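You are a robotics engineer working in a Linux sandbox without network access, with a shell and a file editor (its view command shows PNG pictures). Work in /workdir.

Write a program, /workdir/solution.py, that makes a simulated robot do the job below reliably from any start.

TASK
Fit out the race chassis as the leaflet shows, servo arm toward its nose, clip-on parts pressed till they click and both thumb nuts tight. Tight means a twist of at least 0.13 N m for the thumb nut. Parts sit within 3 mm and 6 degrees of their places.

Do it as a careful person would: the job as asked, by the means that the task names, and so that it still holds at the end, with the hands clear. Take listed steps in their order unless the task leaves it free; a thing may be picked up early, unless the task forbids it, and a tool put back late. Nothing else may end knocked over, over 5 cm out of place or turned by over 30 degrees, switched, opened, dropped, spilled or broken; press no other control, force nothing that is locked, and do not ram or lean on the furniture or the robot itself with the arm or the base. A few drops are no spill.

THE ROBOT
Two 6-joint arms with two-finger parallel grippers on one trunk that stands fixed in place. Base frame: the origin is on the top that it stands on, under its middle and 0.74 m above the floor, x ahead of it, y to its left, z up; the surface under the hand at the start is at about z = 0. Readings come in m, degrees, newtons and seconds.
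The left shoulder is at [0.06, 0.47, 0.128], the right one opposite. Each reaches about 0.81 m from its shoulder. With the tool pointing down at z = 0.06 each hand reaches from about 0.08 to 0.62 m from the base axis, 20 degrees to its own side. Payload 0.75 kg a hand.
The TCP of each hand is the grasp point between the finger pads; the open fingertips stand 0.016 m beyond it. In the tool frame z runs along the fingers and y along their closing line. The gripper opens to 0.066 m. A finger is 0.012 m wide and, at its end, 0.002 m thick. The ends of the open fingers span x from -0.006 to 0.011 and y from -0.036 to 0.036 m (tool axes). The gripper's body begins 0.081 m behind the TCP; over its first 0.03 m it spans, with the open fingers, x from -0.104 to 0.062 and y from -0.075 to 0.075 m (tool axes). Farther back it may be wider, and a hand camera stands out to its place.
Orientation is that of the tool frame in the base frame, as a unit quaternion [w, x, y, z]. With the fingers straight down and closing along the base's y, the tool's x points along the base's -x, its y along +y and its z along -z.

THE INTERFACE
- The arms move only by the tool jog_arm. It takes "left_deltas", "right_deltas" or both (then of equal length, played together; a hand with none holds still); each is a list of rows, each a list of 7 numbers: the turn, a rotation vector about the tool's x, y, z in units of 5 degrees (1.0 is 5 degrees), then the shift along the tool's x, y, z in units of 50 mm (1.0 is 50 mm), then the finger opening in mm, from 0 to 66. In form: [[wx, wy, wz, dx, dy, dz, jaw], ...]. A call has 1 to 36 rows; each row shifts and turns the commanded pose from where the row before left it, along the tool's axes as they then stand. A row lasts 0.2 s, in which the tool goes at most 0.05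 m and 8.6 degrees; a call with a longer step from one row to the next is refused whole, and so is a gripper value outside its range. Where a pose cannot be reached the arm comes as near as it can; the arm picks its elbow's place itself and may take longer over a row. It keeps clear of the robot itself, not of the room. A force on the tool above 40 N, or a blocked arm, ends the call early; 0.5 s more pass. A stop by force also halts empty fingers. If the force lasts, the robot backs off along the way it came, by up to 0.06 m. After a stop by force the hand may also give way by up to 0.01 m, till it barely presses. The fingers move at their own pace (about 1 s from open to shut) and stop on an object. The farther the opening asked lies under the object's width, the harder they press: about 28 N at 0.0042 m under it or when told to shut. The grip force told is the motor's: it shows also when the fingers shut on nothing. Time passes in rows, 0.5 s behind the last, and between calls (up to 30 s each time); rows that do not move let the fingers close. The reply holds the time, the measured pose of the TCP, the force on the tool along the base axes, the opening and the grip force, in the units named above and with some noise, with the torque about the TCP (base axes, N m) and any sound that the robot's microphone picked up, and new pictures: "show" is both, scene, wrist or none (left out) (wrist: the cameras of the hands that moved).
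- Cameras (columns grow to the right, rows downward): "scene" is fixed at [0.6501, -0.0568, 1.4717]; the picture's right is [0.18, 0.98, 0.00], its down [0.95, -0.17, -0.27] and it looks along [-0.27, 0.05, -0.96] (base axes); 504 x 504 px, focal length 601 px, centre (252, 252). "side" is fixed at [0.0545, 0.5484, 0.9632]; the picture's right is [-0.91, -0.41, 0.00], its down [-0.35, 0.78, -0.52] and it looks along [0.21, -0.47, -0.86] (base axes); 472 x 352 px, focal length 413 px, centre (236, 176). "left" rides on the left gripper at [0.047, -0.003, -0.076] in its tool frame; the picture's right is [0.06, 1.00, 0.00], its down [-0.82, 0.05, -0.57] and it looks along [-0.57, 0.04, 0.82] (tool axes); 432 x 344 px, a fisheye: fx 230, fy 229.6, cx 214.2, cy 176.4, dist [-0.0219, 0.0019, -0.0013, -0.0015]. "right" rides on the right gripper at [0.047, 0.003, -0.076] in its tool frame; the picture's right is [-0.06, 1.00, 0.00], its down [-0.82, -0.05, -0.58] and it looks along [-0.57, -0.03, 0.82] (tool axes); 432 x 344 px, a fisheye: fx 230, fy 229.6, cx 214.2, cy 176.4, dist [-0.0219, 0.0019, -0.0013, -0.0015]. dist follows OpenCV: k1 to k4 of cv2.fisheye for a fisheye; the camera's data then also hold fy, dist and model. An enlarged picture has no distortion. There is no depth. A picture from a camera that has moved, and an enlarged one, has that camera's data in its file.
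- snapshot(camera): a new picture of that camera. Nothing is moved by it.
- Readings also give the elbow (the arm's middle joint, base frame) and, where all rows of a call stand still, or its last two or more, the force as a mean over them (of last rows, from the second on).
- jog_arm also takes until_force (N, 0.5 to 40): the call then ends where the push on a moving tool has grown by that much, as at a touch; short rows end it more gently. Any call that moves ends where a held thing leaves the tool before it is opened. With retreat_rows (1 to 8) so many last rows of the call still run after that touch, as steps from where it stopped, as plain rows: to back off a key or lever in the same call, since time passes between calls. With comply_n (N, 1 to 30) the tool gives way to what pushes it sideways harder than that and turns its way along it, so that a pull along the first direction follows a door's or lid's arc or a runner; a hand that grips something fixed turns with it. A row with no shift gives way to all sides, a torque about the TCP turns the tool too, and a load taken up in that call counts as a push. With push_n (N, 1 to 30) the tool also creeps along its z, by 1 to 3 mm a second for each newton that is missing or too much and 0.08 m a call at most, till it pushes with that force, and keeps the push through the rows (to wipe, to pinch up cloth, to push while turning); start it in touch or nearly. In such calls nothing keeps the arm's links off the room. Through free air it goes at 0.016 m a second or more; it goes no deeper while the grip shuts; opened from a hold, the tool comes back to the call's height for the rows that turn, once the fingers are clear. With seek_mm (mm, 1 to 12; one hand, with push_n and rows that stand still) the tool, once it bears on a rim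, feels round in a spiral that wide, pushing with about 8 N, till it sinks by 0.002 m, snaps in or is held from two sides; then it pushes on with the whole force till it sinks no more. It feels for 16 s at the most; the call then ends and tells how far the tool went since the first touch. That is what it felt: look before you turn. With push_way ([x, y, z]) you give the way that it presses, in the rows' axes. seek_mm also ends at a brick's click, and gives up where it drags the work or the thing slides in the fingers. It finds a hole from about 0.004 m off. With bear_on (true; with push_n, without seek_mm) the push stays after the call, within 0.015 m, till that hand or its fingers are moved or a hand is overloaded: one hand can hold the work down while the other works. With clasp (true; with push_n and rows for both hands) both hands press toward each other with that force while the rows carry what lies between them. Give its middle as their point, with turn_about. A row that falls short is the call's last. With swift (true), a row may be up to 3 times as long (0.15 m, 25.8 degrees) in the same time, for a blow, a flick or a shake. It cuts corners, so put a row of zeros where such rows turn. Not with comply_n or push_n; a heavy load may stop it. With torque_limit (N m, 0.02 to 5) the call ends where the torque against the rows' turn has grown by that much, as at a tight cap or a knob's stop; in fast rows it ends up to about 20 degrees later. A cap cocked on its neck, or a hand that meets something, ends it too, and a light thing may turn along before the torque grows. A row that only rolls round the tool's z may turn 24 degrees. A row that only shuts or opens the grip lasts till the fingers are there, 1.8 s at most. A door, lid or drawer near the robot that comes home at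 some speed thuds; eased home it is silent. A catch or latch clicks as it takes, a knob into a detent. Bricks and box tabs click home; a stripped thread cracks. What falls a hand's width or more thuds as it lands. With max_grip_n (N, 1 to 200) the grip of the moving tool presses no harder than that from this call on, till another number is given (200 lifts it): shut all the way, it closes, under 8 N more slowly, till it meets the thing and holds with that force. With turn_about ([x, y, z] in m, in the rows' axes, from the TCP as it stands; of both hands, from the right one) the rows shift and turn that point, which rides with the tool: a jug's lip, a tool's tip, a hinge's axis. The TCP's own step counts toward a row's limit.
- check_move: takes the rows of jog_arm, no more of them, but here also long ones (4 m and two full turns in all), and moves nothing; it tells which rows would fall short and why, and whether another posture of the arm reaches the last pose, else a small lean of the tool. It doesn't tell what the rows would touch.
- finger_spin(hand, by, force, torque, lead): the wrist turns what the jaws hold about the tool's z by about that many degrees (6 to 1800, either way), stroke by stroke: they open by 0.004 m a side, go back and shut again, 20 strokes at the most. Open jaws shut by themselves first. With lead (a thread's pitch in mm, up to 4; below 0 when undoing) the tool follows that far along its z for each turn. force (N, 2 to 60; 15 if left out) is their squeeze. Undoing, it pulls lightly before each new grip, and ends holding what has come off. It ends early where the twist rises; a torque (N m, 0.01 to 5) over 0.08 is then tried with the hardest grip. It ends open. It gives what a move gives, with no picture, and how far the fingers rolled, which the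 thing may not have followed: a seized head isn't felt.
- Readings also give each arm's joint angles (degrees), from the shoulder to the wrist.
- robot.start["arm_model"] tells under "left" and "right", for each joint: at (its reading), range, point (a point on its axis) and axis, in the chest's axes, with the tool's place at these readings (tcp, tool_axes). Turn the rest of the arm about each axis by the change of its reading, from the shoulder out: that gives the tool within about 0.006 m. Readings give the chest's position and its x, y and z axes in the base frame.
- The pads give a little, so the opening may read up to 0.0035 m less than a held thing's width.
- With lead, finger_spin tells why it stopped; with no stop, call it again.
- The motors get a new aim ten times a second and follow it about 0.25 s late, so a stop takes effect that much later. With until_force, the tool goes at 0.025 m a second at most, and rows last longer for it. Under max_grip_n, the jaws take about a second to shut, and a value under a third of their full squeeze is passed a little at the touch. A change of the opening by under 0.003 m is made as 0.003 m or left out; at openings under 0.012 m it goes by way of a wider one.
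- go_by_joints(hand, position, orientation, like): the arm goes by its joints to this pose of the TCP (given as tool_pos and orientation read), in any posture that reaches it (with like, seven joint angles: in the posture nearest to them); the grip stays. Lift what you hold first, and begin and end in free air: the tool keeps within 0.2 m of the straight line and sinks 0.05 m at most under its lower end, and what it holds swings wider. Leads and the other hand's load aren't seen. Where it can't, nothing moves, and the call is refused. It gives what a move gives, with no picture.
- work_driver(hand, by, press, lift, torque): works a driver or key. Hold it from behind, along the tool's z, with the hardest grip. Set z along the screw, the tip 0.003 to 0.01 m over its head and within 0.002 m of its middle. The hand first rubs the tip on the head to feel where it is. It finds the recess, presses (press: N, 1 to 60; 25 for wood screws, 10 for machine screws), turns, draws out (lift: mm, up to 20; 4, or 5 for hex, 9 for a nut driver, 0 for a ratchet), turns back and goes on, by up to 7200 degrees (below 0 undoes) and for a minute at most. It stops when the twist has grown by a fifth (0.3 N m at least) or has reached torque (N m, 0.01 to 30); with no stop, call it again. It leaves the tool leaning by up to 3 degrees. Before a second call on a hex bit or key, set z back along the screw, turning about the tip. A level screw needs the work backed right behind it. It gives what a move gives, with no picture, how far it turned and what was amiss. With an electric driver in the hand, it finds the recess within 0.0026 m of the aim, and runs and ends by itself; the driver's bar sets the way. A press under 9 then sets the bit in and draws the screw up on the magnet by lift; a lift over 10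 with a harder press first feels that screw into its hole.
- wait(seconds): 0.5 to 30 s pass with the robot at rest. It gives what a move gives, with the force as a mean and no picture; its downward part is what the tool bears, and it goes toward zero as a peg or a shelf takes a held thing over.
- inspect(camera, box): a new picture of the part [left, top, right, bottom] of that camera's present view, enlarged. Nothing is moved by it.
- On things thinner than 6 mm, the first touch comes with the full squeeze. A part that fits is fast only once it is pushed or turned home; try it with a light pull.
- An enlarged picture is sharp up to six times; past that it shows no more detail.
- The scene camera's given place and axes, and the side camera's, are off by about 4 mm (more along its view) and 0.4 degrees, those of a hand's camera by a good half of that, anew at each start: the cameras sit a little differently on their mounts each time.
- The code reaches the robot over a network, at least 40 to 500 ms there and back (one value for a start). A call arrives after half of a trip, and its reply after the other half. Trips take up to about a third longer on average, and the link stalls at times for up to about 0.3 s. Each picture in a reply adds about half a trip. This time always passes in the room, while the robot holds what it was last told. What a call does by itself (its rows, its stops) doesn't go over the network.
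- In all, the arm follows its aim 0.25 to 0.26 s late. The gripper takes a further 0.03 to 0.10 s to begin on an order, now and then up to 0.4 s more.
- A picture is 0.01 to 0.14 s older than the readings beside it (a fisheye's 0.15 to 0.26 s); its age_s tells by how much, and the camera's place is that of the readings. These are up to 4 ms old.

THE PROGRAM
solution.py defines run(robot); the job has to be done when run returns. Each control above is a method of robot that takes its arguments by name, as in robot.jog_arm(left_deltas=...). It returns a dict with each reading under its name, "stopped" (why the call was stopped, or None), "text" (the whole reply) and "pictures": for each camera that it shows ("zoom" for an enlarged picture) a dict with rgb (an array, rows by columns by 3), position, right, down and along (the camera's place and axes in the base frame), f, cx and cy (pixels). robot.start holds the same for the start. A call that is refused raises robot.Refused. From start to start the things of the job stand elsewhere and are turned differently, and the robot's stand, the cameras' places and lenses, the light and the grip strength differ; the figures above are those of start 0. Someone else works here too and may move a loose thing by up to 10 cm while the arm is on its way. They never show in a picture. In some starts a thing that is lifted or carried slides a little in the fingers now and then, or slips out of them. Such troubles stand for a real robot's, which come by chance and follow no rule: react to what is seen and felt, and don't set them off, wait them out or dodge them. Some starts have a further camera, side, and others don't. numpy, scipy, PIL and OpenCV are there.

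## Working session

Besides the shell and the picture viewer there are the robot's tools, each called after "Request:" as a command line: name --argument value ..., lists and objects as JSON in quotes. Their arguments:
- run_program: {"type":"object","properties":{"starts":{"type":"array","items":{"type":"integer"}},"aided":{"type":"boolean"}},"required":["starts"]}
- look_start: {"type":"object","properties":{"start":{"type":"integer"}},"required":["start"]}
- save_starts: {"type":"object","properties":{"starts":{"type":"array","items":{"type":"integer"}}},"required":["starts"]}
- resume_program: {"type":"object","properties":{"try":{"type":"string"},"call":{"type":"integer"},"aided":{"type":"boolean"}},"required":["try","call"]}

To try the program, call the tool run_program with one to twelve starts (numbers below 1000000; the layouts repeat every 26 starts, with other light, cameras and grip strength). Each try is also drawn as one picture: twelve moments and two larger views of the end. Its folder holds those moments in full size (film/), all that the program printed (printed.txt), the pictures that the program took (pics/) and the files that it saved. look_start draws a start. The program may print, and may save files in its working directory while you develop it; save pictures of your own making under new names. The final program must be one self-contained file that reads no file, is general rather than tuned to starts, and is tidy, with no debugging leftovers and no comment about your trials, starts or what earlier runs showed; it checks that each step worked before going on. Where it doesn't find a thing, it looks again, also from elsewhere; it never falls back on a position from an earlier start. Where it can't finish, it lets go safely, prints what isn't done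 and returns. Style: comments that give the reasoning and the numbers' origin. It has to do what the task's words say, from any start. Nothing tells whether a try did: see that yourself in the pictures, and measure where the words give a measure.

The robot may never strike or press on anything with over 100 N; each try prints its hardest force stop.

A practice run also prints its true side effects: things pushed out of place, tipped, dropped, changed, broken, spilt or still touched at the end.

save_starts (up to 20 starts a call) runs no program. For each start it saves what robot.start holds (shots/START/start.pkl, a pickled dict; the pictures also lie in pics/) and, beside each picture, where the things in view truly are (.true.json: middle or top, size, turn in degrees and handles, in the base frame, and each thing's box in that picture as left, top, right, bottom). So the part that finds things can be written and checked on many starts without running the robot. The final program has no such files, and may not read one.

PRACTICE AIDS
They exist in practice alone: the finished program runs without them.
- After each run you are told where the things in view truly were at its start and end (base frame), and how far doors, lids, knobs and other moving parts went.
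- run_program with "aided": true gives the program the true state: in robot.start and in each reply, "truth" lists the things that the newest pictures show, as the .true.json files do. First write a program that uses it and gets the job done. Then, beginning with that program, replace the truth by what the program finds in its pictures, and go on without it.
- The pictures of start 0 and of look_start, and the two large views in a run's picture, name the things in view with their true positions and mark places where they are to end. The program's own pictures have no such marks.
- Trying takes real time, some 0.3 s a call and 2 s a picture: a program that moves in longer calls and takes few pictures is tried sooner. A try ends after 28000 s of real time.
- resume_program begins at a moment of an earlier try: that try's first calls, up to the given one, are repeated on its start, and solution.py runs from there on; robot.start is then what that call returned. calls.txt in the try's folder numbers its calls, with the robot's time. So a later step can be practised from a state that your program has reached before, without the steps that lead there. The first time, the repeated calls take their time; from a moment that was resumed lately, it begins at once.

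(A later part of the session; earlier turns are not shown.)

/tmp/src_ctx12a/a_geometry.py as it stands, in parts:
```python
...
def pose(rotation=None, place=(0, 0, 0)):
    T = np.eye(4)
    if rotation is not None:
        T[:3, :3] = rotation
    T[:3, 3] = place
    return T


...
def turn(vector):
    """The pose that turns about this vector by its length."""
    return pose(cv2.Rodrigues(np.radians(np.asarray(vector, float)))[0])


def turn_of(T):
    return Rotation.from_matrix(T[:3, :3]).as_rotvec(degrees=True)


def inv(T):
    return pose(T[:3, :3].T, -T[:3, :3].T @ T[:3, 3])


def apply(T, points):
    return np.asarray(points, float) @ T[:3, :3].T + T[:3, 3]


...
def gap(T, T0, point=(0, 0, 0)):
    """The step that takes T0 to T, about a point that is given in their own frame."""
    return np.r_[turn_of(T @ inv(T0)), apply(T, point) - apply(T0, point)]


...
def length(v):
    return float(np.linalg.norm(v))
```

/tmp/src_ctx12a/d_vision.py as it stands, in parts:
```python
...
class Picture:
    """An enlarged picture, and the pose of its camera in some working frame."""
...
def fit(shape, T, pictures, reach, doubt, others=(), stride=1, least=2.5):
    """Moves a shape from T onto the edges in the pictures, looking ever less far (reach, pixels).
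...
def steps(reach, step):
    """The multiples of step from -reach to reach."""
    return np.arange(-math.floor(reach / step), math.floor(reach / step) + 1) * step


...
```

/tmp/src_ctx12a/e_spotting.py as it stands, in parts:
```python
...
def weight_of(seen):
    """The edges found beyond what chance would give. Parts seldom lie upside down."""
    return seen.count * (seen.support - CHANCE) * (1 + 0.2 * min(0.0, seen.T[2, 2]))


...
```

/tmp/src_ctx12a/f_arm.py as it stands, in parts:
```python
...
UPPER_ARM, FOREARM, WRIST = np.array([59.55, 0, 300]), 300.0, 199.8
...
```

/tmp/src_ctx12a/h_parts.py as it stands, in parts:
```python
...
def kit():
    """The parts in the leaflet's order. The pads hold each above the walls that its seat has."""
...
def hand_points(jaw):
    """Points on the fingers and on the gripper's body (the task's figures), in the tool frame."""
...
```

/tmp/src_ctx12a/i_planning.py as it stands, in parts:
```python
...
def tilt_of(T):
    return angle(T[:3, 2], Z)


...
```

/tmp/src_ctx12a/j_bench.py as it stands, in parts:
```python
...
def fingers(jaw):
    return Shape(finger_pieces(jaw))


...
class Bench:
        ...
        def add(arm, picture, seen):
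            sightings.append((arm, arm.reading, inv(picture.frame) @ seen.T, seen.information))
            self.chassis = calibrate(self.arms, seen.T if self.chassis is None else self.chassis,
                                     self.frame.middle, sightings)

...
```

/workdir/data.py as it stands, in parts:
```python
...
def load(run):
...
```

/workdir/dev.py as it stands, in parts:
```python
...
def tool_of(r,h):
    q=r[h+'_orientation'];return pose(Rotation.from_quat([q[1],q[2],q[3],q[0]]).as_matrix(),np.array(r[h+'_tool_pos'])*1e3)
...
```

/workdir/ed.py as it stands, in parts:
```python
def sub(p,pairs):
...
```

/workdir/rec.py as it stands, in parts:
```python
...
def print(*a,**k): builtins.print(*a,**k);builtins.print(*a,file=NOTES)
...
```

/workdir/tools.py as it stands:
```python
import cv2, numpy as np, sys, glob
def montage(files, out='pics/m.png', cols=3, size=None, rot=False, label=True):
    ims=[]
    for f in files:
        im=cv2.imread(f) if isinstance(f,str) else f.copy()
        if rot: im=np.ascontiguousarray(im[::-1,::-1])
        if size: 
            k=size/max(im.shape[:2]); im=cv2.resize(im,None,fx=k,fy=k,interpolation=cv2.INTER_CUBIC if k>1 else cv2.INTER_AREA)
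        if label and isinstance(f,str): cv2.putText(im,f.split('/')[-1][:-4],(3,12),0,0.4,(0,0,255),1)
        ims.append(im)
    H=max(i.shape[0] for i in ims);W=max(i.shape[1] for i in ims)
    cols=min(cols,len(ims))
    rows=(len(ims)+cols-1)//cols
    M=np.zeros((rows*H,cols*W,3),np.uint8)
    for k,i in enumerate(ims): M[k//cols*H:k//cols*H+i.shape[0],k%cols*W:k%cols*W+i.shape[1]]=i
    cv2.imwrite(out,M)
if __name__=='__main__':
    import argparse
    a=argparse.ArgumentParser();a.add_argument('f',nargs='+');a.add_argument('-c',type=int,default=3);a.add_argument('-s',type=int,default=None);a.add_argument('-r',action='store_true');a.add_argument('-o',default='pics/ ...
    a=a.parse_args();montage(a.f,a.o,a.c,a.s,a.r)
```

View /workdir/pics/m.png

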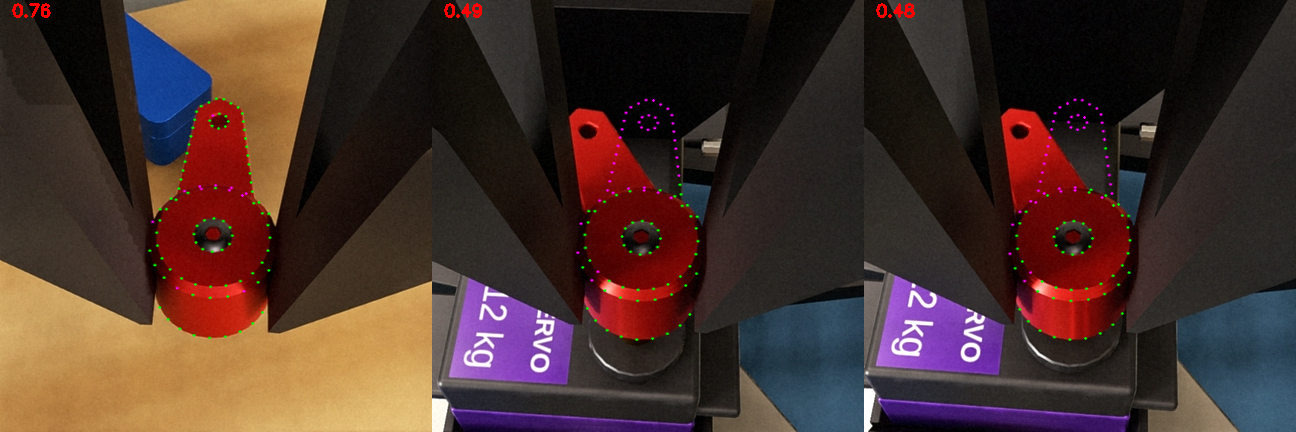

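```bash
cd /workdir && sed -n 75,159p src/e_spotting.py && cat src/i_planning.py && python rl.py 057_start144 542 546 | cut -c1-900
```

```text
    if part.colour == 'grey':
        value = picture.rgb.max(2)
        filled = value < 0.6 * np.percentile(value, 70)
    else:
        filled = colour_masks(picture, length(T[:3, 3] - picture.frame[:3, 3]) / picture.f)[part.colour]
    return filled[inside].sum() / max(inside.sum(), 1)


def changes(before, after):
    """What is new in a fixed camera's picture: how striking each patch is, and its middle pixel."""
    old, new = (cv2.GaussianBlur(p.rgb.astype(np.float32), (0, 0), 1.2) + 10 for p in (before, after))
    new *= np.median(old / new, axis=(0, 1))
    # The chassis may have shifted by two pixels on its jig, and grain stays under 12 grey levels.
    near = np.ones((5, 5))
    excess = np.clip(np.maximum(new - cv2.dilate(old, near), cv2.erode(old, near) - new).max(2) - 12, 0, 30)
    count, labels = cv2.connectedComponents(cv2.dilate(np.uint8(excess > 0), np.ones((11, 11))))
    patches = [cv2.moments(excess * (labels == k)) for k in range(1, count)]
    return [(m['m00'], np.array([m['m10'], m['m01']]) / m['m00']) for m in patches if m['m00'] > 150]


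def lying(part, attitudes, point, step):
    """The poses in which a part, in any of these attitudes and headings, lies under a point."""
    poses = []
    for attitude in attitudes:
        # Upright or overturned, a part repeats itself within a turn.
        span = 360 / part.repeats if abs(attitude[2, 2]) > 0.999 else 360
        count = math.ceil(math.radians(span) * part.shape.radius / step)
        poses += [resting(part, turn(Z * span * k / count) @ attitude, point[:2]) for k in range(count)]
    return poses


def weight_of(seen):
    """The edges found beyond what chance would give. Parts seldom lie upside down."""
    return seen.count * (seen.support - CHANCE) * (1 + 0.2 * min(0.0, seen.T[2, 2]))


def refit(part, T, pictures, others):
    stride = max(1, round(part.shape.radius / 30))
    return fit(part.shape, T, pictures, 18, (10, 10, 10, 5, 5, 5), others, stride)


def lettering(T, pictures):
    """How much redder the battery's label is at its maker's name than diagonally opposite."""
    name = grid(np.arange(-33, 13), np.arange(10, 15), [24.8])
    redness = 0.0
    for picture, sign in itertools.product(pictures, (1, -1)):
        rgb = sample(picture.rgb, picture.project(apply(T, name * (sign, sign, 1)))[None]).mean((0, 1))
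        redness += sign * (rgb[0] - rgb[1])
    return redness


def which_way(part, T, pictures, others):
    """A box has the same outline when it is turned round or over; only its marks tell.

    Returns the best fit, and whether another way round fits nearly as well.
    """
    fits = [refit(part, T @ twin, pictures, others) for twin in part.twins]
    if part.name == 'battery':
        # Its terminals are too faint to tell its ends apart.
        fits = [f for f in fits if f.T[2, 2] < 0.5 or lettering(f.T, pictures) > 0] or fits
    # The edges that are the same every way round would drown out those that tell, a sixth as many.
    scores = [weight_of(f) + 6 * f.told for f in fits]
    best = fits[np.argmax(scores)]
    return best, sum(score > max(scores) - 0.12 * weight_of(best) for score in scores) > 1


def recognise(part, pictures, point, reach, others, aloft, stages):
    """Fits of a part that lies within reach of a point, in these stages of its attitudes.

    It lies on the table or a board, or else aloft, at about the point's own height.
    """
    shape, fits = part.shape, []
    coarse, stride = 0.55 + shape.radius / 70, max(2, round(shape.radius / 12))
    # The boards are 6 mm thick.
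    heights = steps(12, 3) if aloft else (0, 3, 6)
    shifts = grid(steps(reach, 1.6 * coarse), steps(reach, 1.6 * coarse), heights)
    for attitudes, step in (part.attitudes + part.tumbled * part.dropped)[stages]:
        poses = lying(part, attitudes, point, step * coarse)
        if aloft:
            poses = [shift(z=point[2] - apply(T, shape.middle)[2]) @ T for T in poses]
        found = search(shape, poses, shifts, pictures, coarse, others, stride)
        fits += [refit(part, T, pictures, others) for _, T in found]
        if max(fits, key=weight_of).support > part.clear + 0.15:
            break
    return fits
# ----------------------------------------------------------------------------
# Planning: which hand takes a part, how, and whether it has to be set down on the way.
# Costs have no unit; 1 is about a lean of 20 degrees at the seat.
# ----------------------------------------------------------------------------

BACK_OFF = 38.0     # from so far before a grasp, the camera sees the whole part past the fingers
EXTRA_LEG = 4.0     # the cost of setting a part down and taking it anew
COLLISION = 100.0
HEADINGS = [turn(Z * yaw) for yaw in range(0, 360, 30)]


def resting(part, attitude, spot):
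    """The pose in which a part, turned thus, lies on the table with its middle over a spot."""
    low = apply(attitude, part.shape.corners)[:, 2].min()
    return shift(*(spot - apply(attitude, part.shape.middle)[:2]), -low) @ attitude


def tilt_of(T):
    return angle(T[:3, 2], Z)


class Station:
    """A pose of a part, with the things round it, at which a hand takes or leaves it.

    seat: the pose in the chassis' frame, if it is the part's seat.
    onward: the cost of getting from here to the seat.
    rests: the pose that the part comes to when it is let go here.
    """

    def __init__(self, part, T, things, seat=None):
        self.part, self.T, self.things, self.seat = part, T, things, seat
        self.tools, self.known, self.onward, self.rests = T @ part.grasps, {}, 0.0, T

    def lean_costs(self, arm, tools):
        """Beyond 56 degrees of lean, the gripper's body comes down to the table."""
        tilts = np.degrees(np.arccos(np.clip(-tools[..., 2, 2], -1, 1)))
        wrists = tools[..., :3, 3] - WRIST * tools[..., :3, 2] - arm.shoulder
        near = (np.linalg.norm(wrists, axis=-1) < length(UPPER_ARM) + FOREARM) & (tilts < 56)
        costs = (tilts / (30 if self.seat is None else 20)) ** 2 + (np.maximum(tilts - 40, 0) / 10) ** 2
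        return np.where(near, costs, np.inf)

    def judge(self, arm, tool, width):
        """The cost of a tool pose for its tight spots, and the openings to hover and to come or go with."""
        # The fingers open wider than the part by the first play, or by the second where it is tight.
        if self.seat is None:
            plays, away = (14, 7), tool @ shift(z=-20)
        else:
            plays, away = (6, 4), shift(z=self.part.entry + 6) @ tool
        q, q_away = arm.solve(tool), arm.solve(away)
        if q is None or q_away is None:
            return np.inf, None, None
        # The hand is placed to 0.6 mm, and has room to spare from 4 mm on.
        options = []
        for rank, play in enumerate(plays):
            jaw = min(OPEN, width + play)
            room = clearance(apply(tool, hand_points(jaw)), self.things)
            options.append((rank + 0.3 * max(0.0, 4 - room) ** 2 + COLLISION * (room < 0.6), jaw))
            if room > 3:
                break
        (cost, jaw), hover_jaw = min(options), OPEN
        if self.seat is None and cost < COLLISION and not self.can_hover(tool, OPEN):
            cost, hover_jaw = cost + (5 if self.can_hover(tool, jaw) else COLLISION), jaw
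        # A nearly stretched elbow places the tool badly, and a wrist near its end leaves no play.
        stretch, twist = (50 if self.seat is None else 58) - min(q[2], q_away[2]), abs(q[5]) - 140
        return cost + (max(0.0, stretch) / 8) ** 2 + (max(0.0, twist) / 20) ** 2, hover_jaw, jaw

    def can_hover(self, tool, jaw):
        """Whether the hand has room to come down from above to its last look before a grasp."""
        hand = apply(tool @ shift(z=-BACK_OFF), hand_points(jaw))
        return clearance(np.r_[hand, hand + 25 * Z, hand + 50 * Z], self.things) >= 2

    def cost(self, arm, k):
        if (arm, k) not in self.known:
            self.known[arm, k] = self.judge(arm, self.tools[k], self.part.widths[k])
        return self.known[arm, k][0]


Move = collections.namedtuple('Move', 'cost arm grasp source target', defaults=[None] * 4)


def best_move(arms, source, targets, limit=COLLISION, dislikes=0.0):
    """The cheapest way to carry a part from one station to any of the others in one grasp."""
    part, best = source.part, Move(limit)
    if not targets:
        return best
    # The leans are quickly reckoned, so the slow check for room is done in their order.
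    rough = np.array([[target.lean_costs(arm, target.tools) + target.onward for target in targets]
                      + source.lean_costs(arm, source.tools) for arm in arms]) + part.dislikes + dislikes
    # A frail grip is kept for short ways, and can't press a part home.
    rough += part.frail * np.array([[0.1 * length(gap(target.T, source.T)[3:]) if target.seat is None
                                     else COLLISION] for target in targets])
    for flat in np.argsort(rough, axis=None):
        a, t, k = np.unravel_index(flat, rough.shape)
        cost = rough[a, t, k]
        if cost >= best.cost:
            break
        if part.fits_fingers(k):
            for station in (source, targets[t]):
                cost += station.cost(arms[a], k) if cost < best.cost else 0
            if cost < best.cost:
                best = Move(cost, arms[a], k, source, targets[t])
    return best


class Route:
    """The ways of a part to its seat: straight, or by way of a free spot on the table.

    A part on its side is stood up by taking it with a lean one way and leaving it with a
    lean the other way. If there is no room for that, it is first laid on a spot as it is.
    """

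    def __init__(self, arms, part, things, chassis, spots):
        self.arms, self.part, self.things, self.spots = arms, part, things, spots
        self.seats = [Station(part, chassis @ seat, things, seat) for seat in part.seats]
        self.uprights = functools.cache(lambda spot: self.stages(pose(), spot, self.seats, 8))

    def station(self, attitude, spot, onward=0.0):
        station = Station(self.part, resting(self.part, pose(attitude[:3, :3]), np.array(spot)), self.things)
        station.onward = onward
        return station

    def stages(self, attitude, spot, further, limit):
        """The headings of a part on a spot from which one of the further stations is in reach."""
        stations = []
        for heading in HEADINGS:
            station = self.station(heading @ attitude, spot)
            move = best_move(self.arms, station, further, limit)
            station.onward = EXTRA_LEG + move.cost
            stations += [station] if move.arm else []
        return stations

    def nearly_uprights(self, spot):
        """Let go within 20 degrees of upright, a part drops flat: none tips over short of 39."""
        stations = list(self.uprights(spot))
        for level, tilt in itertools.product(self.uprights(spot), tipped(20, 4, 1)):
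            stations.append(self.station(level.T @ tilt, spot, level.onward + 1))
            stations[-1].rests = level.T
        return stations

    def first_move(self, source, dislikes):
        """The spots are weighed in their order, and only while the best way so far is a dear one."""
        best, tilt = best_move(self.arms, source, self.seats, COLLISION, dislikes), tilt_of(source.T)

        def better(stations):
            move = best_move(self.arms, source, stations, best.cost, dislikes)
            return move if move.arm else best

        for rank, spot in enumerate(self.spots):
            if best.cost > EXTRA_LEG + 1 + 2 * rank:
                best = better(self.nearly_uprights(spot) if tilt > 60 else self.uprights(spot))
        for rank, spot in enumerate(self.spots):
            if best.cost > 4 * EXTRA_LEG + 2 * rank and tilt > 30:
                as_it_is = abs(tilt - 90) < 15 and best.arm
                for attitude in [source.T] if as_it_is else self.low(self.part.sides):
                    best = better(self.stages(attitude, spot, self.nearly_uprights(spot), 25))
        # Out of a nook, any way of lying on the open table is a step forward.
        if best.arm is None:
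            best = better(self.anyhow())
        return best

    def anyhow(self):
        """Any way of leaving a part; let go at 130 degrees, one that lay upside down topples."""
        attitudes = self.low([pose()] + tipped(90, 4, 1) + tipped(130, 4, 1) + tipped(180, 1, 1))
        return [self.station(heading @ attitude, spot, EXTRA_LEG + tilt_of(attitude) / 5)
                for attitude in attitudes for heading in HEADINGS for spot in self.spots]

    def low(self, attitudes):
        """Leaves out those in which a part of over 100 mm would stand on its end."""
        return [T for T in attitudes if np.ptp(apply(T, self.part.shape.corners)[:, 2]) < 100]

    def destination(self, load, planned=None):
        """Where to take a part as it now lies in the hand: as planned, if that will still do."""
        def cost(station):
            tool = station.T @ inv(load.T)
            lean = station.lean_costs(load.arm, tool)
            if lean == np.inf:
                return lean
            return station.onward + lean + station.judge(load.arm, tool, load.width)[0]

        if planned is not None and cost(planned) < COLLISION:
            return planned
        return min(([] if planned is None else [planned] + self.seats) + self.anyhow(), key=cost)
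543 jog l 6 jaw 32.6 t 1027.3 p [225.  440.4  56.9] q [ -12.6  -23.5  150.9   21.9   60.2 -127.9] F [-0.2  1.5  5.6] tz -0.06 w 33.0 0.1  
544 go_ l 0 jaw  t 1028.1 p [224.8 440.4  56.7] q [ -12.6  -23.5  150.9   21.9   60.2 -127.9] F [-0.7  0.3  6. ] tz -0.09 w 33.0 0.0  
545 jog l 3 jaw 41.0 t 1029.6 p [224.8 440.2  56. ] q [ -12.5  -23.4  151.    22.    60.  -127.9] F [1.3 1.5 5.5] tz -0.05 w 41.1 0.0  
546 jog l 7 jaw 41.0 t 1031.7 p [224.3 440.   86.1] q [ -12.5  -28.4  147.5   20.5   67.7 -125.1] F [ 2.2  0.  -6.9] tz 0.09 w 41.1 0.1  
```

```bash
cd /workdir && cat > t51.py <<'EOF'
import pickle,glob,re,numpy as np
for f in sorted(glob.glob('runs/04[3-9]*/log.pkl')+glob.glob('runs/05*/log.pkl')):
    try: L=pickle.load(open(f,'rb'))
    except Exception as e: continue
    for i,e in enumerate(L[1:],1):
        r=e[3]
        if isinstance(r,dict) and 'out of reach' in r.get('text',''):
            h='left' if 'left_deltas' in e[2] else 'right'
            m=[l for l in r['text'].split('\n') if 'out of reach' in l][0]
            print(f.split('/')[1],i,h,np.round(np.array(r[h+'_tool_pos'])*1e3),r[h+'_joint angles'],m[:420])
        elif isinstance(r,str): print(f.split('/')[1],i,'REFUSED',r[:200])
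EOF
python t51.py 2>&1 | cut -c1-520 | tail -40; sed -n 284,310p runs/057_start144/notes.txt | cut -c1-160
```

```text
043_start66 589 left [221. 430.  62.] [1.1, -29.2, 0.0, 151.5, 12.7, 57.5, -108.8] left hand out of reach, approached as far as the arm can: row 1 (row 1: the arm would meet the robot's body; short by 0.007 m and 0.0 degrees)
043_start66 604 left [224. 429.  54.] [1.5, -24.9, 0.0, 150.5, 12.7, 56.9, 86.0] left hand out of reach, approached as far as the arm can: row 2 (row 2: the arm would meet the robot's body; short by 0.004 m and 0.0 degrees)
050_start103 196 left [210. 378.  48.] [28.6, -21.5, 0.0, 148.9, 3.0, 55.1, -119.5] left hand out of reach, approached as far as the arm can: row 4 (row 4: the arm would meet the robot's body; short by 0.008 m and 1.0 degrees)
050_start85 336 left [220. 383.  53.] [24.1, -28.9, 0.0, 153.2, 5.3, 48.2, -84.0] left hand out of reach, approached as far as the arm can: row 3 (row 3: the arm would meet the robot's body; short by 0.007 m and 1.0 degrees)
054_start18 842 left [145. 226.  62.] [55.5, -23.9, 0.0, 156.7, 52.5, 25.6, 105.6] left hand out of reach, approached as far as the arm can: row 8 (row 8: the arm would meet the robot's body; short by 0.008 m and 1.0 degrees)
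054_start18 1289 right [ 141. -230.   58.] [63.7, -26.2, 0.0, 157.6, 31.8, 19.0, 135.5] right hand out of reach, approached as far as the arm can: row 8 (row 8: the arm would meet the robot's body; short by 0.013 m and 1.0 degrees)
057_start144 543 left [225. 440.  57.] [-12.6, -23.5, 0.0, 150.9, 21.9, 60.2, -127.9] left hand out of reach, approached as far as the arm can: row 1 (row 1: the arm would meet the robot's body; short by 0.004 m and 0.0 degrees)
057_start144 558 left [225. 439.  56.] [-12.2, -23.8, 0.0, 151.3, 22.1, 59.5, -120.4] left hand out of reach, approached as far as the arm can: row 2 (row 2: the arm would meet the robot's body; short by 0.007 m and 0.0 degrees)
057_start144 573 left [223. 427.  58.] [2.3, -26.0, 0.0, 150.3, 12.3, 57.8, 86.9] left hand out of reach, approached as far as the arm can: row 2 (row 2: the arm would meet the robot's body; short by 0.007 m and 0.0 degrees)
057_start144 588 left [222. 423.  58.] [9.2, -26.0, 0.0, 149.7, 7.1, 57.7, -83.7] left hand out of reach, approached as far as the arm can: row 1 (row 1: the arm would meet the robot's body; short by 0.003 m and 0.0 degrees)
nut: out of reach; trying again
[594] spot green [209.95 425.32  15.  ] 318 True 0.06
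[598] identify ['nut'] nut 0.54 [211.66 423.09   7.87] 18.86
[598]    colour 0.96 0.9
[598]    way 0.54 False 18.86 164.51
[598] plan nut left seat 1.52 pad [0. 0. 9.] w 18.6 ground -0.56 tilts 17.98 4.92
[602] hover 0.63 [-0.47  0.72  0.01  0.16 -0.16  0.7 ]
[607] at grasp [-0.07 -0.32 -0.17  1.05 -0.33  0.02]
[609] width 17.7 18.6 32.9
[611] in hand 0.51 [-1.61 -0.3   0.01 -0.03 -0.86  0.46]  17.7
[615] in hand 0.52 [ 0.26  0.29  0.27 -0.02 -0.02 -0.06]  17.7
[616] chassis 0.66 226 [-0.12  0.11 -0.11  0.35  0.2   0.4 ]
[625] over seat [ 0.09  0.12 -0.05 -0.85  0.67 15.79]
[626] in hand 0.52 [ 0.06  0.13 -0.01 -0.02  0.    0.05]  17.7
[627] chassis 0.63 252 [-0.08  0.09 -0.06 -0.11 -0.21  0.09]
[631] over seat [ 0.08  0.09  0.03 -0.16  0.18 13.26]
[632] pressed 2 [-0.15 -0.2  -0.18  0.26 -0.04  4.66] [ 2.4 -2.6  6.8] []
[634] in hand 0.5 [ 0.04 -0.17  0.55  0.08  0.   -0.05]  17.7
[635] chassis 0.66 235 [-0.04  0.05 -0.18 -0.31  0.68 -0.18]
[635] seated 0.89 4.9 0.44
[642] chassis 0.66 295 [ 0.07 -0.04  0.17  0.52  0.26 -0.38]
[643] nut 0.61 [ 0.05  0.06 14.03  0.23 -0.63  5.98]
[651] stroke None [ 0.7   0.35 -0.8 ] 17.4 0.0
[655] nut 0.58 [ 0.03  0.06 -6.67  0.02  0.39  4.56]
[662] stroke None [ 0.39  0.4  -0.79] 17.7 0.0
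[666] nut 0.55 [ 0.06  0.02 -3.47 -0.11  0.05  3.88]
[670] stroke None [ 0.31  0.58 -0.7 ] 17.4 0.0
```

```bash
cd /workdir && export OMP_NUM_THREADS=1 OPENBLAS_NUM_THREADS=1 && cat > t52.py <<'EOF'
from dev import *
import os
rows=[]
if not os.path.exists('/tmp/poses.pkl'):
  for f in sorted(glob.glob('runs/04[3-9]*/log.pkl')+glob.glob('runs/05*/log.pkl')):
    try: L=pickle.load(open(f,'rb'))
    except Exception as e: continue
    for i,e in enumerate(L[1:],1):
        r=e[3]
        if isinstance(r,dict) and e[0]=='jog_arm':
            h='left' if 'left_deltas' in e[2] else 'right'
            rows.append((f.split('/')[1],i,h,tool_of(r,h),r[h+'_joint angles'],"robot's body" in r['text'],r[h+'_gripper_width']))
  pickle.dump(rows,open('/tmp/poses.pkl','wb'))
rows=pickle.load(open('/tmp/poses.pkl','rb'));print(len(rows))
out=[]
for run,i,h,T,q,bad,w in rows:
    S=np.array([60,470 if h=='left' else -470,0]);
    if length((T[:3,3]-S)[:2])>300 or T[2,3]>200: continue
    P=apply(T,hand_points(30))-S
    body=P[-43:];r=np.linalg.norm(body[:,:2],axis=1);k=r.argmin()
    wr=apply(T,(0,0,-WRIST))-S
    out.append((r[k],bad,run,i,body[k][2],hand_points(30)[-43:][k],length(wr[:2]),wr[2],np.delete(q,2),length((T[:3,3]-S)[:2]),T[2,3]))
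out.sort(key=lambda o:o[0])
seen=set()
for o in out[:2500]:
    key=(o[2],o[3]//8,o[1])
    if key in seen and not o[1]: continue
    seen.add(key)
    if o[1] or (o[8][2]>148): print('BAD' if o[1] else '   ','r %.0f z %.0f'%(o[0],o[4]),o[5],'wrist %.0f %.0f'%o[6:8],'tcp %.0f %.0f'%o[9:11],o[8],o[2],o[3])
EOF
python t52.py | head -70
```

```text
18787
    r 79 z 120 [ 62. -75. -81.] wrist 178 232 tcp 165 33 [ 33.8 -20.1 151.4   0.   52.5  36.6] 053_start18 716
    r 80 z 146 [ 62. -75. -81.] wrist 178 259 tcp 165 59 [ 33.5 -24.6 148.5  -0.4  60.   36.5] 054_start18 749
    r 81 z 136 [ 62.  75. -81.] wrist 175 255 tcp 167 59 [ 13.4 -24.7 149.4  12.9  59.7  19.1] 050_start97 161
    r 81 z 147 [ 62. -75. -81.] wrist 179 259 tcp 165 59 [ 33.2 -24.3 148.3  -0.5  60.3  36.5] 050_start96 401
    r 81 z 108 [ 62.  75. -81.] wrist 175 227 tcp 167 31 [ 13.5 -19.7 152.4  14.6  51.8  16.5] 050_start97 155
    r 81 z 121 [ 62. -75. -81.] wrist 179 233 tcp 166 34 [ 33.6 -19.9 151.1   0.2  52.7  36.3] 050_start96 396
    r 83 z 142 [ 62. -75. -81.] wrist 175 260 tcp 173 60 [ 27.5 -25.4 148.8  -0.3  57.3 -36. ] 043_start62 194
    r 83 z 112 [ 62. -75. -81.] wrist 175 230 tcp 174 30 [ 27.5 -20.3 152.1  -0.4  48.8 -35.8] 043_start62 191
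BAD r 85 z 171 [ -20.  -75. -111.] wrist 159 259 tcp 166 62 [   1.1  -29.2  151.5   12.7   57.5 -108.8] 043_start66 589
BAD r 87 z 177 [ -60.  -75. -111.] wrist 173 245 tcp 168 57 [ -12.6  -23.5  150.9   21.9   60.2 -127.9] 057_start144 543
    r 87 z 125 [ 62. -75. -81.] wrist 193 230 tcp 165 32 [ 31.  -16.5 149.    2.3  55.5  32.8] 052_start18 368
    r 88 z 95 [ 62. -15. -64.] wrist 161 224 tcp 146 26 [ -6.5 -22.3 155.2   5.6  51.8 -12.2] 043_start65 647
    r 89 z 163 [ -60.  -75. -111.] wrist 184 246 tcp 175 47 [  28.5  -21.3  148.9    3.    55.1 -119.6] 050_start103 198
BAD r 89 z 163 [ -60.  -75. -111.] wrist 184 247 tcp 176 48 [  28.6  -21.5  148.9    3.    55.1 -119.5] 050_start103 196
    r 89 z 167 [  20.  -75. -111.] wrist 155 265 tcp 180 68 [ 23.9 -31.2 151.3   5.4  53.  -84.4] 050_start85 334
BAD r 90 z 165 [ -20.  -75. -111.] wrist 171 244 tcp 168 56 [ -12.2  -23.8  151.3   22.1   59.5 -120.4] 057_start144 558
BAD r 90 z 152 [  20.  -75. -111.] wrist 155 251 tcp 182 53 [ 24.1 -28.9 153.2   5.3  48.2 -84. ] 050_start85 336
BAD r 91 z 137 [-20.  75. -81.] wrist 170 255 tcp 168 58 [  2.3 -26.  150.3  12.3  57.8  86.9] 057_start144 573
BAD r 91 z 135 [ 62. -75. -81.] wrist 171 257 tcp 169 58 [  9.2 -26.  149.7   7.1  57.7 -83.7] 057_start144 588
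BAD r 92 z 133 [-20.  75. -81.] wrist 172 251 tcp 169 54 [  1.5 -24.9 150.5  12.7  56.9  86. ] 043_start66 604
    r 92 z 139 [  62.   75. -111.] wrist 189 228 tcp 190 28 [ 35.5 -17.  149.9   0.2  46.9  45.7] 050_start94 308
    r 94 z 148 [  62.   75. -111.] wrist 187 238 tcp 189 39 [ 24.4 -19.4 149.3  -2.   49.7 -37.6] 044_start79 512
    r 95 z 156 [  62.   75. -111.] wrist 188 246 tcp 189 47 [ 24.7 -20.5 148.3  -1.9  52.  -37.4] 044_start79 510
    r 95 z 179 [  62.  -75. -111.] wrist 185 242 tcp 169 53 [ -5.7 -20.3 149.1  20.   60.9 -45.8] 057_start144 610
    r 97 z 130 [ -20.   75. -111.] wrist 162 228 tcp 187 30 [ 23.4 -23.  154.7   7.4  41.3  92.1] 050_start85 355
    r 97 z 125 [ 62.  75. -81.] wrist 182 245 tcp 183 45 [ 34.6 -21.4 149.3   2.1  52.   28.5] 053_start18 386
    r 101 z 140 [  62.  -75. -111.] wrist 198 228 tcp 199 30 [ 44.4 -15.3 148.4  -7.2  46.9 -44.7] 050_start95 190
    r 102 z 171 [  62.  -38. -111.] wrist 154 269 tcp 189 73 [ 31.4 -31.9 150.8  -5.8  51.5  21.7] 044_start87 394
    r 103 z 68 [  62.   75. -111.] wrist 161 168 tcp 245 34 [  33.8   -7.4  159.4   78.3   46.7 -136.1] 054_start18 1308
    r 104 z 144 [  62.  -75. -111.] wrist 191 235 tcp 195 35 [ 33.5 -17.8 148.9  -0.4  47.8  33.3] 050_start97 401
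    r 107 z 132 [  62.  -75. -111.] wrist 169 226 tcp 189 27 [ 23.7 -20.6 153.5   4.9  41.6 -24.7] 057_start145 733
    r 108 z 123 [ 62.  75. -81.] wrist 193 240 tcp 190 40 [ 38.5 -18.4 148.1   1.5  51.2  71.8] 044_start82 176
    r 111 z 140 [  62.  -75. -111.] wrist 195 236 tcp 209 36 [ 29.2 -17.1 148.1   2.4  45.1  31.7] 050_start85 435
    r 115 z 126 [  20.  -75. -111.] wrist 187 210 tcp 218 61 [ 87.9 -13.7 151.9 -50.4  59.4 135.1] 054_start18 999
    r 116 z 154 [ -20.  -75. -111.] wrist 197 211 tcp 209 62 [ 95.3 -11.9 149.9 -46.1  63.4 138.3] 054_start18 990
    r 117 z 143 [  62.   38. -111.] wrist 181 235 tcp 188 35 [ -5.2 -19.9 150.5  -2.9  47.6 -11.4] 043_start74 396
    r 128 z 45 [  62.   75. -111.] wrist 173 146 tcp 272 13 [  42.8    1.5  157.8   94.4   42.8 -147.2] 054_start18 1312
    r 130 z 144 [  62.    0. -111.] wrist 191 233 tcp 194 34 [ -4.2 -17.6 149.1  -2.4  47.7   3.7] 044_start79 427
    r 134 z 50 [  62.  -75. -111.] wrist 216 148 tcp 247 28 [ -20.6    5.9  149.2   64.8   60.4 -147.3] 053_start18 565
BAD r 135 z 120 [ -60.   75. -111.] wrist 153 223 tcp 259 62 [ 55.5 -23.9 156.7  52.5  25.6 105.6] 054_start18 842
    r 138 z 118 [ -60.  -38. -111.] wrist 146 225 tcp 253 58 [ 63.9 -26.1 157.7  31.7  18.9 135.6] 054_start18 1291
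BAD r 139 z 118 [ -60.  -38. -111.] wrist 146 225 tcp 253 58 [ 63.7 -26.2 157.6  31.8  19.  135.5] 054_start18 1289
    r 145 z 87 [  62.  -75. -111.] wrist 199 188 tcp 286 43 [  40.5   -6.5  151.1   73.7   40.4 -119.7] 043_start57 413
    r 149 z 66 [  62.  -75. -111.] wrist 215 169 tcp 282 30 [  40.     0.5  148.8   71.7   47.6 -134.9] 053_start18 159
    r 152 z 79 [  62.   75. -111.] wrist 211 191 tcp 287 31 [ 95.9  -5.1 148.6 -64.4  36.2 120.9] 043_start54 398
    r 152 z 64 [  62.   75. -111.] wrist 212 176 tcp 287 16 [ 95.9  -1.5 149.2 -69.7  34.7 127.5] 043_start54 403
    r 166 z 98 [  62.  -75. -111.] wrist 199 203 tcp 279 22 [ 65.   -9.8 150.   33.4  19.7 -51.4] 054_start18 869
```

```bash
cd /workdir && export OMP_NUM_THREADS=1 OPENBLAS_NUM_THREADS=1 && cat > /tmp/e1.py <<'EOF'
from ed import sub
sub('src/e_spotting.py', [('''def which_way(part, T, pictures, others):''',
'''def with_lever(part, T, picture, others):
    """The servo arm's fit at the spin at which its lever is found; None if there is no such spin.

    Its round hub fits at any spin. The lever adds some 15 edges to that, and chance up to 5.
    """
    fits = sorted((fit(part.shape, T @ turn(Z * spin), [picture], 12, (1.2, 3, 3, 1, 0.7, 1), others)
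                   for spin in steps(45, 5)), key=weight_of)
    return fits[-1] if weight_of(fits[-1]) > weight_of(fits[len(fits) // 2]) + 7 else None


def which_way(part, T, pictures, others):''')])
EOF
PYTHONPATH=. python /tmp/e1.py && cat > t53.py <<'EOF'
from dev import *
import os
if not os.path.exists('/tmp/horn.pkl'):
    D=[]
    for f in sorted(glob.glob('runs/0[3-5]*/kept.pkl')):
        try: K=pickle.load(open(f,'rb'))
        except Exception: continue
        D+=[(f.split('/')[1],k) for k in K if k[1]=='hand' and k[2]=='servo arm']
    pickle.dump(D,open('/tmp/horn.pkl','wb'))
D=pickle.load(open('/tmp/horn.pkl','rb'));print(len(D))
part=[p for p in kit() if p.name=='servo arm'][0]
for run,k in D:
    _,_,_,before,expected,pd,w,T=k
    p=Picture(pd,pd['frame']);others=[(fingers(round(w)),pose())]
    fits=sorted((fit(part.shape,T@turn(Z*(s+2.5)),[p],12,(1.2,3,3,1,0.7,1),others) for s in steps(45,5)),key=weight_of)
    W=[weight_of(f) for f in fits];b=fits[-1]
    rest=[weight_of(f) for f in fits if abs(turn_of(inv(b.T)@f.T)[2])>3]
    print(run,k[0],'w %.0f tilt %.0f'%(w,180-tilt_of(T)),'lever %.0f'%np.degrees(np.arctan2(T[1,1],-T[0,1])),'sup %.2f peak %.1f second %.1f'%(b.support,W[-1]-W[9],max(rest)-W[9]),gap(inv(T)@b.T,pose()))
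EOF
python t53.py > /tmp/t53.txt; wc -l /tmp/t53.txt; sort -t'k' -k2 /tmp/t53.txt >/dev/null; awk 'NR>1{print $12, $0}' /tmp/t53.txt | sort -n | head -40 | cut -d' ' -f2-; echo; awk 'NR>1{print $14, $0}' /tmp/t53.txt | sort -n | tail -12 | cut -d' ' -f2-
```

```text
205 /tmp/t53.txt
032_start31 428 w 15 tilt 150 lever 0 sup 0.90 peak 2.3 second 2.2 [ 0.16 -0.07  7.29 -0.01  0.03  0.01]
032_start31 433 w 15 tilt 150 lever 0 sup 0.89 peak 2.3 second 2.3 [ 0.12 -0.05  7.31 -0.01  0.01  0.  ]
043_start57 415 w 31 tilt 63 lever -84 sup 0.76 peak 3.6 second 3.0 [ 0.08 -0.09  2.23  0.12  0.01 -0.01]
030_start31 409 w 30 tilt 60 lever -84 sup 0.84 peak 3.9 second 2.0 [-0.08 -0.46  2.42  0.01  0.05 -0.05]
054_start18 541 w 15 tilt 59 lever -152 sup 0.48 peak 4.5 second 3.6 [  0.79   2.55 -41.15  -0.19   0.07   0.37]
030_start28 539 w 31 tilt 60 lever -84 sup 0.82 peak 4.6 second 3.9 [-0.08 -0.14  1.83  0.36 -0.03  0.  ]
030_start31 405 w 31 tilt 60 lever -84 sup 0.75 peak 4.9 second 4.9 [ 0.02 -0.1   2.12  0.09  0.02 -0.01]
043_start57 412 w 31 tilt 63 lever -84 sup 0.81 peak 5.7 second 4.7 [-0.01  0.09 -2.68 -0.15  0.02 -0.  ]
030_start28 514 w 12 tilt 90 lever -180 sup 0.76 peak 6.0 second 3.8 [-0.    0.08 -1.56  0.16  0.06  0.05]
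054_start18 685 w 31 tilt 63 lever 84 sup 0.84 peak 6.4 second 5.8 [ 0.02  0.05  2.62  0.22 -0.01 -0.02]
030_start28 543 w 31 tilt 61 lever -84 sup 0.76 peak 6.5 second 5.9 [ 0.   -0.31 -2.64  0.27 -0.09 -0.02]
054_start18 689 w 31 tilt 63 lever 84 sup 0.80 peak 6.5 second 5.0 [-0.06 -0.08  2.53  0.24 -0.02  0.  ]
032_start31 530 w 31 tilt 62 lever 84 sup 0.85 peak 6.7 second 5.6 [-0.01 -0.22 -1.61 -0.17  0.    0.02]
032_start31 533 w 31 tilt 62 lever 85 sup 0.84 peak 7.6 second 7.4 [-0.13 -0.13  2.56  0.15 -0.05  0.01]
030_start28 510 w 12 tilt 90 lever -180 sup 0.79 peak 8.4 second 6.5 [-0.04  0.24 -1.72  0.13  0.06  0.04]
054_start18 532 w 15 tilt 62 lever 179 sup 0.45 peak 8.9 second 4.0 [ 0.46 -1.75 -3.55  0.03  0.37 -0.2 ]
054_start18 537 w 15 tilt 45 lever 179 sup 0.37 peak 8.9 second 5.7 [-0.32 -0.03  3.21  0.06 -0.12 -0.03]
032_start3 728 w 14 tilt 10 lever 17 sup 0.74 peak 10.4 second 2.6 [ 0.02 -0.18  0.08  0.06  0.04 -0.06]
030_start28 456 w 12 tilt 90 lever 179 sup 0.74 peak 10.8 second 3.3 [ 0.19 -0.13 -0.16  0.11 -0.13 -0.04]
032_start3 667 w 14 tilt 5 lever 18 sup 0.79 peak 11.6 second 1.9 [ 0.01 -0.3   0.37  0.07 -0.04  0.07]
032_start3 724 w 14 tilt 10 lever 16 sup 0.76 peak 12.0 second 2.6 [ 0.03 -0.12  0.07  0.05  0.06 -0.07]
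032_start3 732 w 14 tilt 10 lever 17 sup 0.76 peak 12.1 second 3.0 [ 0.05  0.11  0.17 -0.01  0.    0.  ]
050_start97 368 w 14 tilt 0 lever 17 sup 0.82 peak 12.1 second 1.8 [-0.11 -0.19  0.13  0.02 -0.14  0.22]
032_start27 397 w 14 tilt 2 lever 19 sup 0.80 peak 12.3 second 1.4 [-0.01 -0.06  0.33  0.03 -0.03  0.06]
032_start3 534 w 14 tilt 8 lever 18 sup 0.79 peak 12.6 second 2.8 [ 0.2   0.08  0.48 -0.07 -0.17  0.31]
030_start27 449 w 14 tilt 0 lever 18 sup 0.78 peak 12.9 second 1.9 [-0.7   0.04  0.31 -0.08 -0.66  0.93]
054_start18 658 w 12 tilt 90 lever 0 sup 0.76 peak 13.1 second 8.4 [ 0.03 -0.15 -0.04  0.23  0.19  0.  ]
050_start97 351 w 14 tilt 0 lever 16 sup 0.81 peak 13.3 second 1.8 [-0.    0.04  0.   -0.01 -0.    0.01]
054_start18 654 w 12 tilt 90 lever 0 sup 0.81 peak 13.6 second 10.2 [ 0.06 -0.2   0.01  0.31  0.27 -0.  ]
032_start3 743 w 15 tilt 8 lever 19 sup 0.78 peak 13.8 second 3.0 [ 0.08  0.16  0.28 -0.02 -0.01  0.03]
044_start102 369 w 14 tilt 2 lever 18 sup 0.68 peak 13.8 second 2.0 [ 0.12 -0.21  0.36  0.09  0.1  -0.13]
032_start31 499 w 12 tilt 90 lever -0 sup 0.82 peak 13.9 second 9.7 [ 0.02 -0.14 -0.11  0.06  0.05  0.01]
044_start102 352 w 14 tilt 0 lever 15 sup 0.70 peak 14.3 second 2.5 [-0.03  0.01 -0.05 -0.01 -0.04  0.06]
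044_start102 360 w 14 tilt 0 lever 15 sup 0.70 peak 14.3 second 2.2 [-0.04  0.01 -0.05 -0.01 -0.05  0.07]
050_start97 346 w 14 tilt 0 lever 16 sup 0.81 peak 14.4 second 1.9 [-0.    0.04  0.   -0.01 -0.01  0.01]
043_start54 395 w 12 tilt 90 lever 180 sup 0.77 peak 14.5 second 5.7 [-0.    0.08  0.29 -0.18  0.25 -0.02]
043_start62 402 w 14 tilt 0 lever 15 sup 0.74 peak 14.6 second 2.1 [-0.04  0.03 -0.02 -0.01 -0.05  0.07]
032_start31 564 w 15 tilt 0 lever 15 sup 0.72 peak 14.9 second 1.3 [-0.06 -0.07 -0.02  0.   -0.07  0.09]
043_start54 399 w 12 tilt 90 lever 180 sup 0.75 peak 15.0 second 8.5 [-0.06  0.06  0.26 -0.18  0.25 -0.02]
032_start31 503 w 12 tilt 90 lever -0 sup 0.79 peak 15.1 second 9.9 [ 0.06 -0.05  0.36  0.13  0.09 -0.01]

043_start54 399 w 12 tilt 90 lever 180 sup 0.75 peak 15.0 second 8.5 [-0.06  0.06  0.26 -0.18  0.25 -0.02]
032_start31 499 w 12 tilt 90 lever -0 sup 0.82 peak 13.9 second 9.7 [ 0.02 -0.14 -0.11  0.06  0.05  0.01]
032_start31 503 w 12 tilt 90 lever -0 sup 0.79 peak 15.1 second 9.9 [ 0.06 -0.05  0.36  0.13  0.09 -0.01]
030_start31 375 w 31 tilt 95 lever -91 sup 0.75 peak 28.9 second 10.1 [ 0.42  0.15  0.88  0.33 -0.   -0.22]
054_start18 654 w 12 tilt 90 lever 0 sup 0.81 peak 13.6 second 10.2 [ 0.06 -0.2   0.01  0.31  0.27 -0.  ]
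032_start31 354 w 31 tilt 95 lever -91 sup 0.74 peak 28.6 second 11.1 [ 0.48  0.16  0.94  0.19  0.02 -0.12]
030_start31 379 w 31 tilt 95 lever -91 sup 0.70 peak 27.6 second 11.5 [ 0.48  0.09  0.92  0.24  0.01 -0.15]
030_start28 485 w 31 tilt 60 lever -96 sup 0.71 peak 29.5 second 17.8 [ 0.52  0.09  0.48 -0.08  0.08  0.14]
043_start54 428 w 30 tilt 60 lever -97 sup 0.77 peak 30.8 second 19.7 [ 0.65  0.02  0.53 -0.07  0.12  0.15]
043_start54 425 w 30 tilt 60 lever -97 sup 0.63 peak 28.2 second 20.1 [ 0.75  0.12  0.63 -0.1   0.13  0.17]
043_start57 380 w 31 tilt 105 lever 87 sup 0.74 peak 26.3 second 25.2 [ 0.27 -0.02 -1.64  0.07 -0.    0.04]
043_start57 384 w 31 tilt 105 lever 87 sup 0.76 peak 26.9 second 26.2 [ 0.25 -0.01 -1.74 -0.04  0.    0.01]
```

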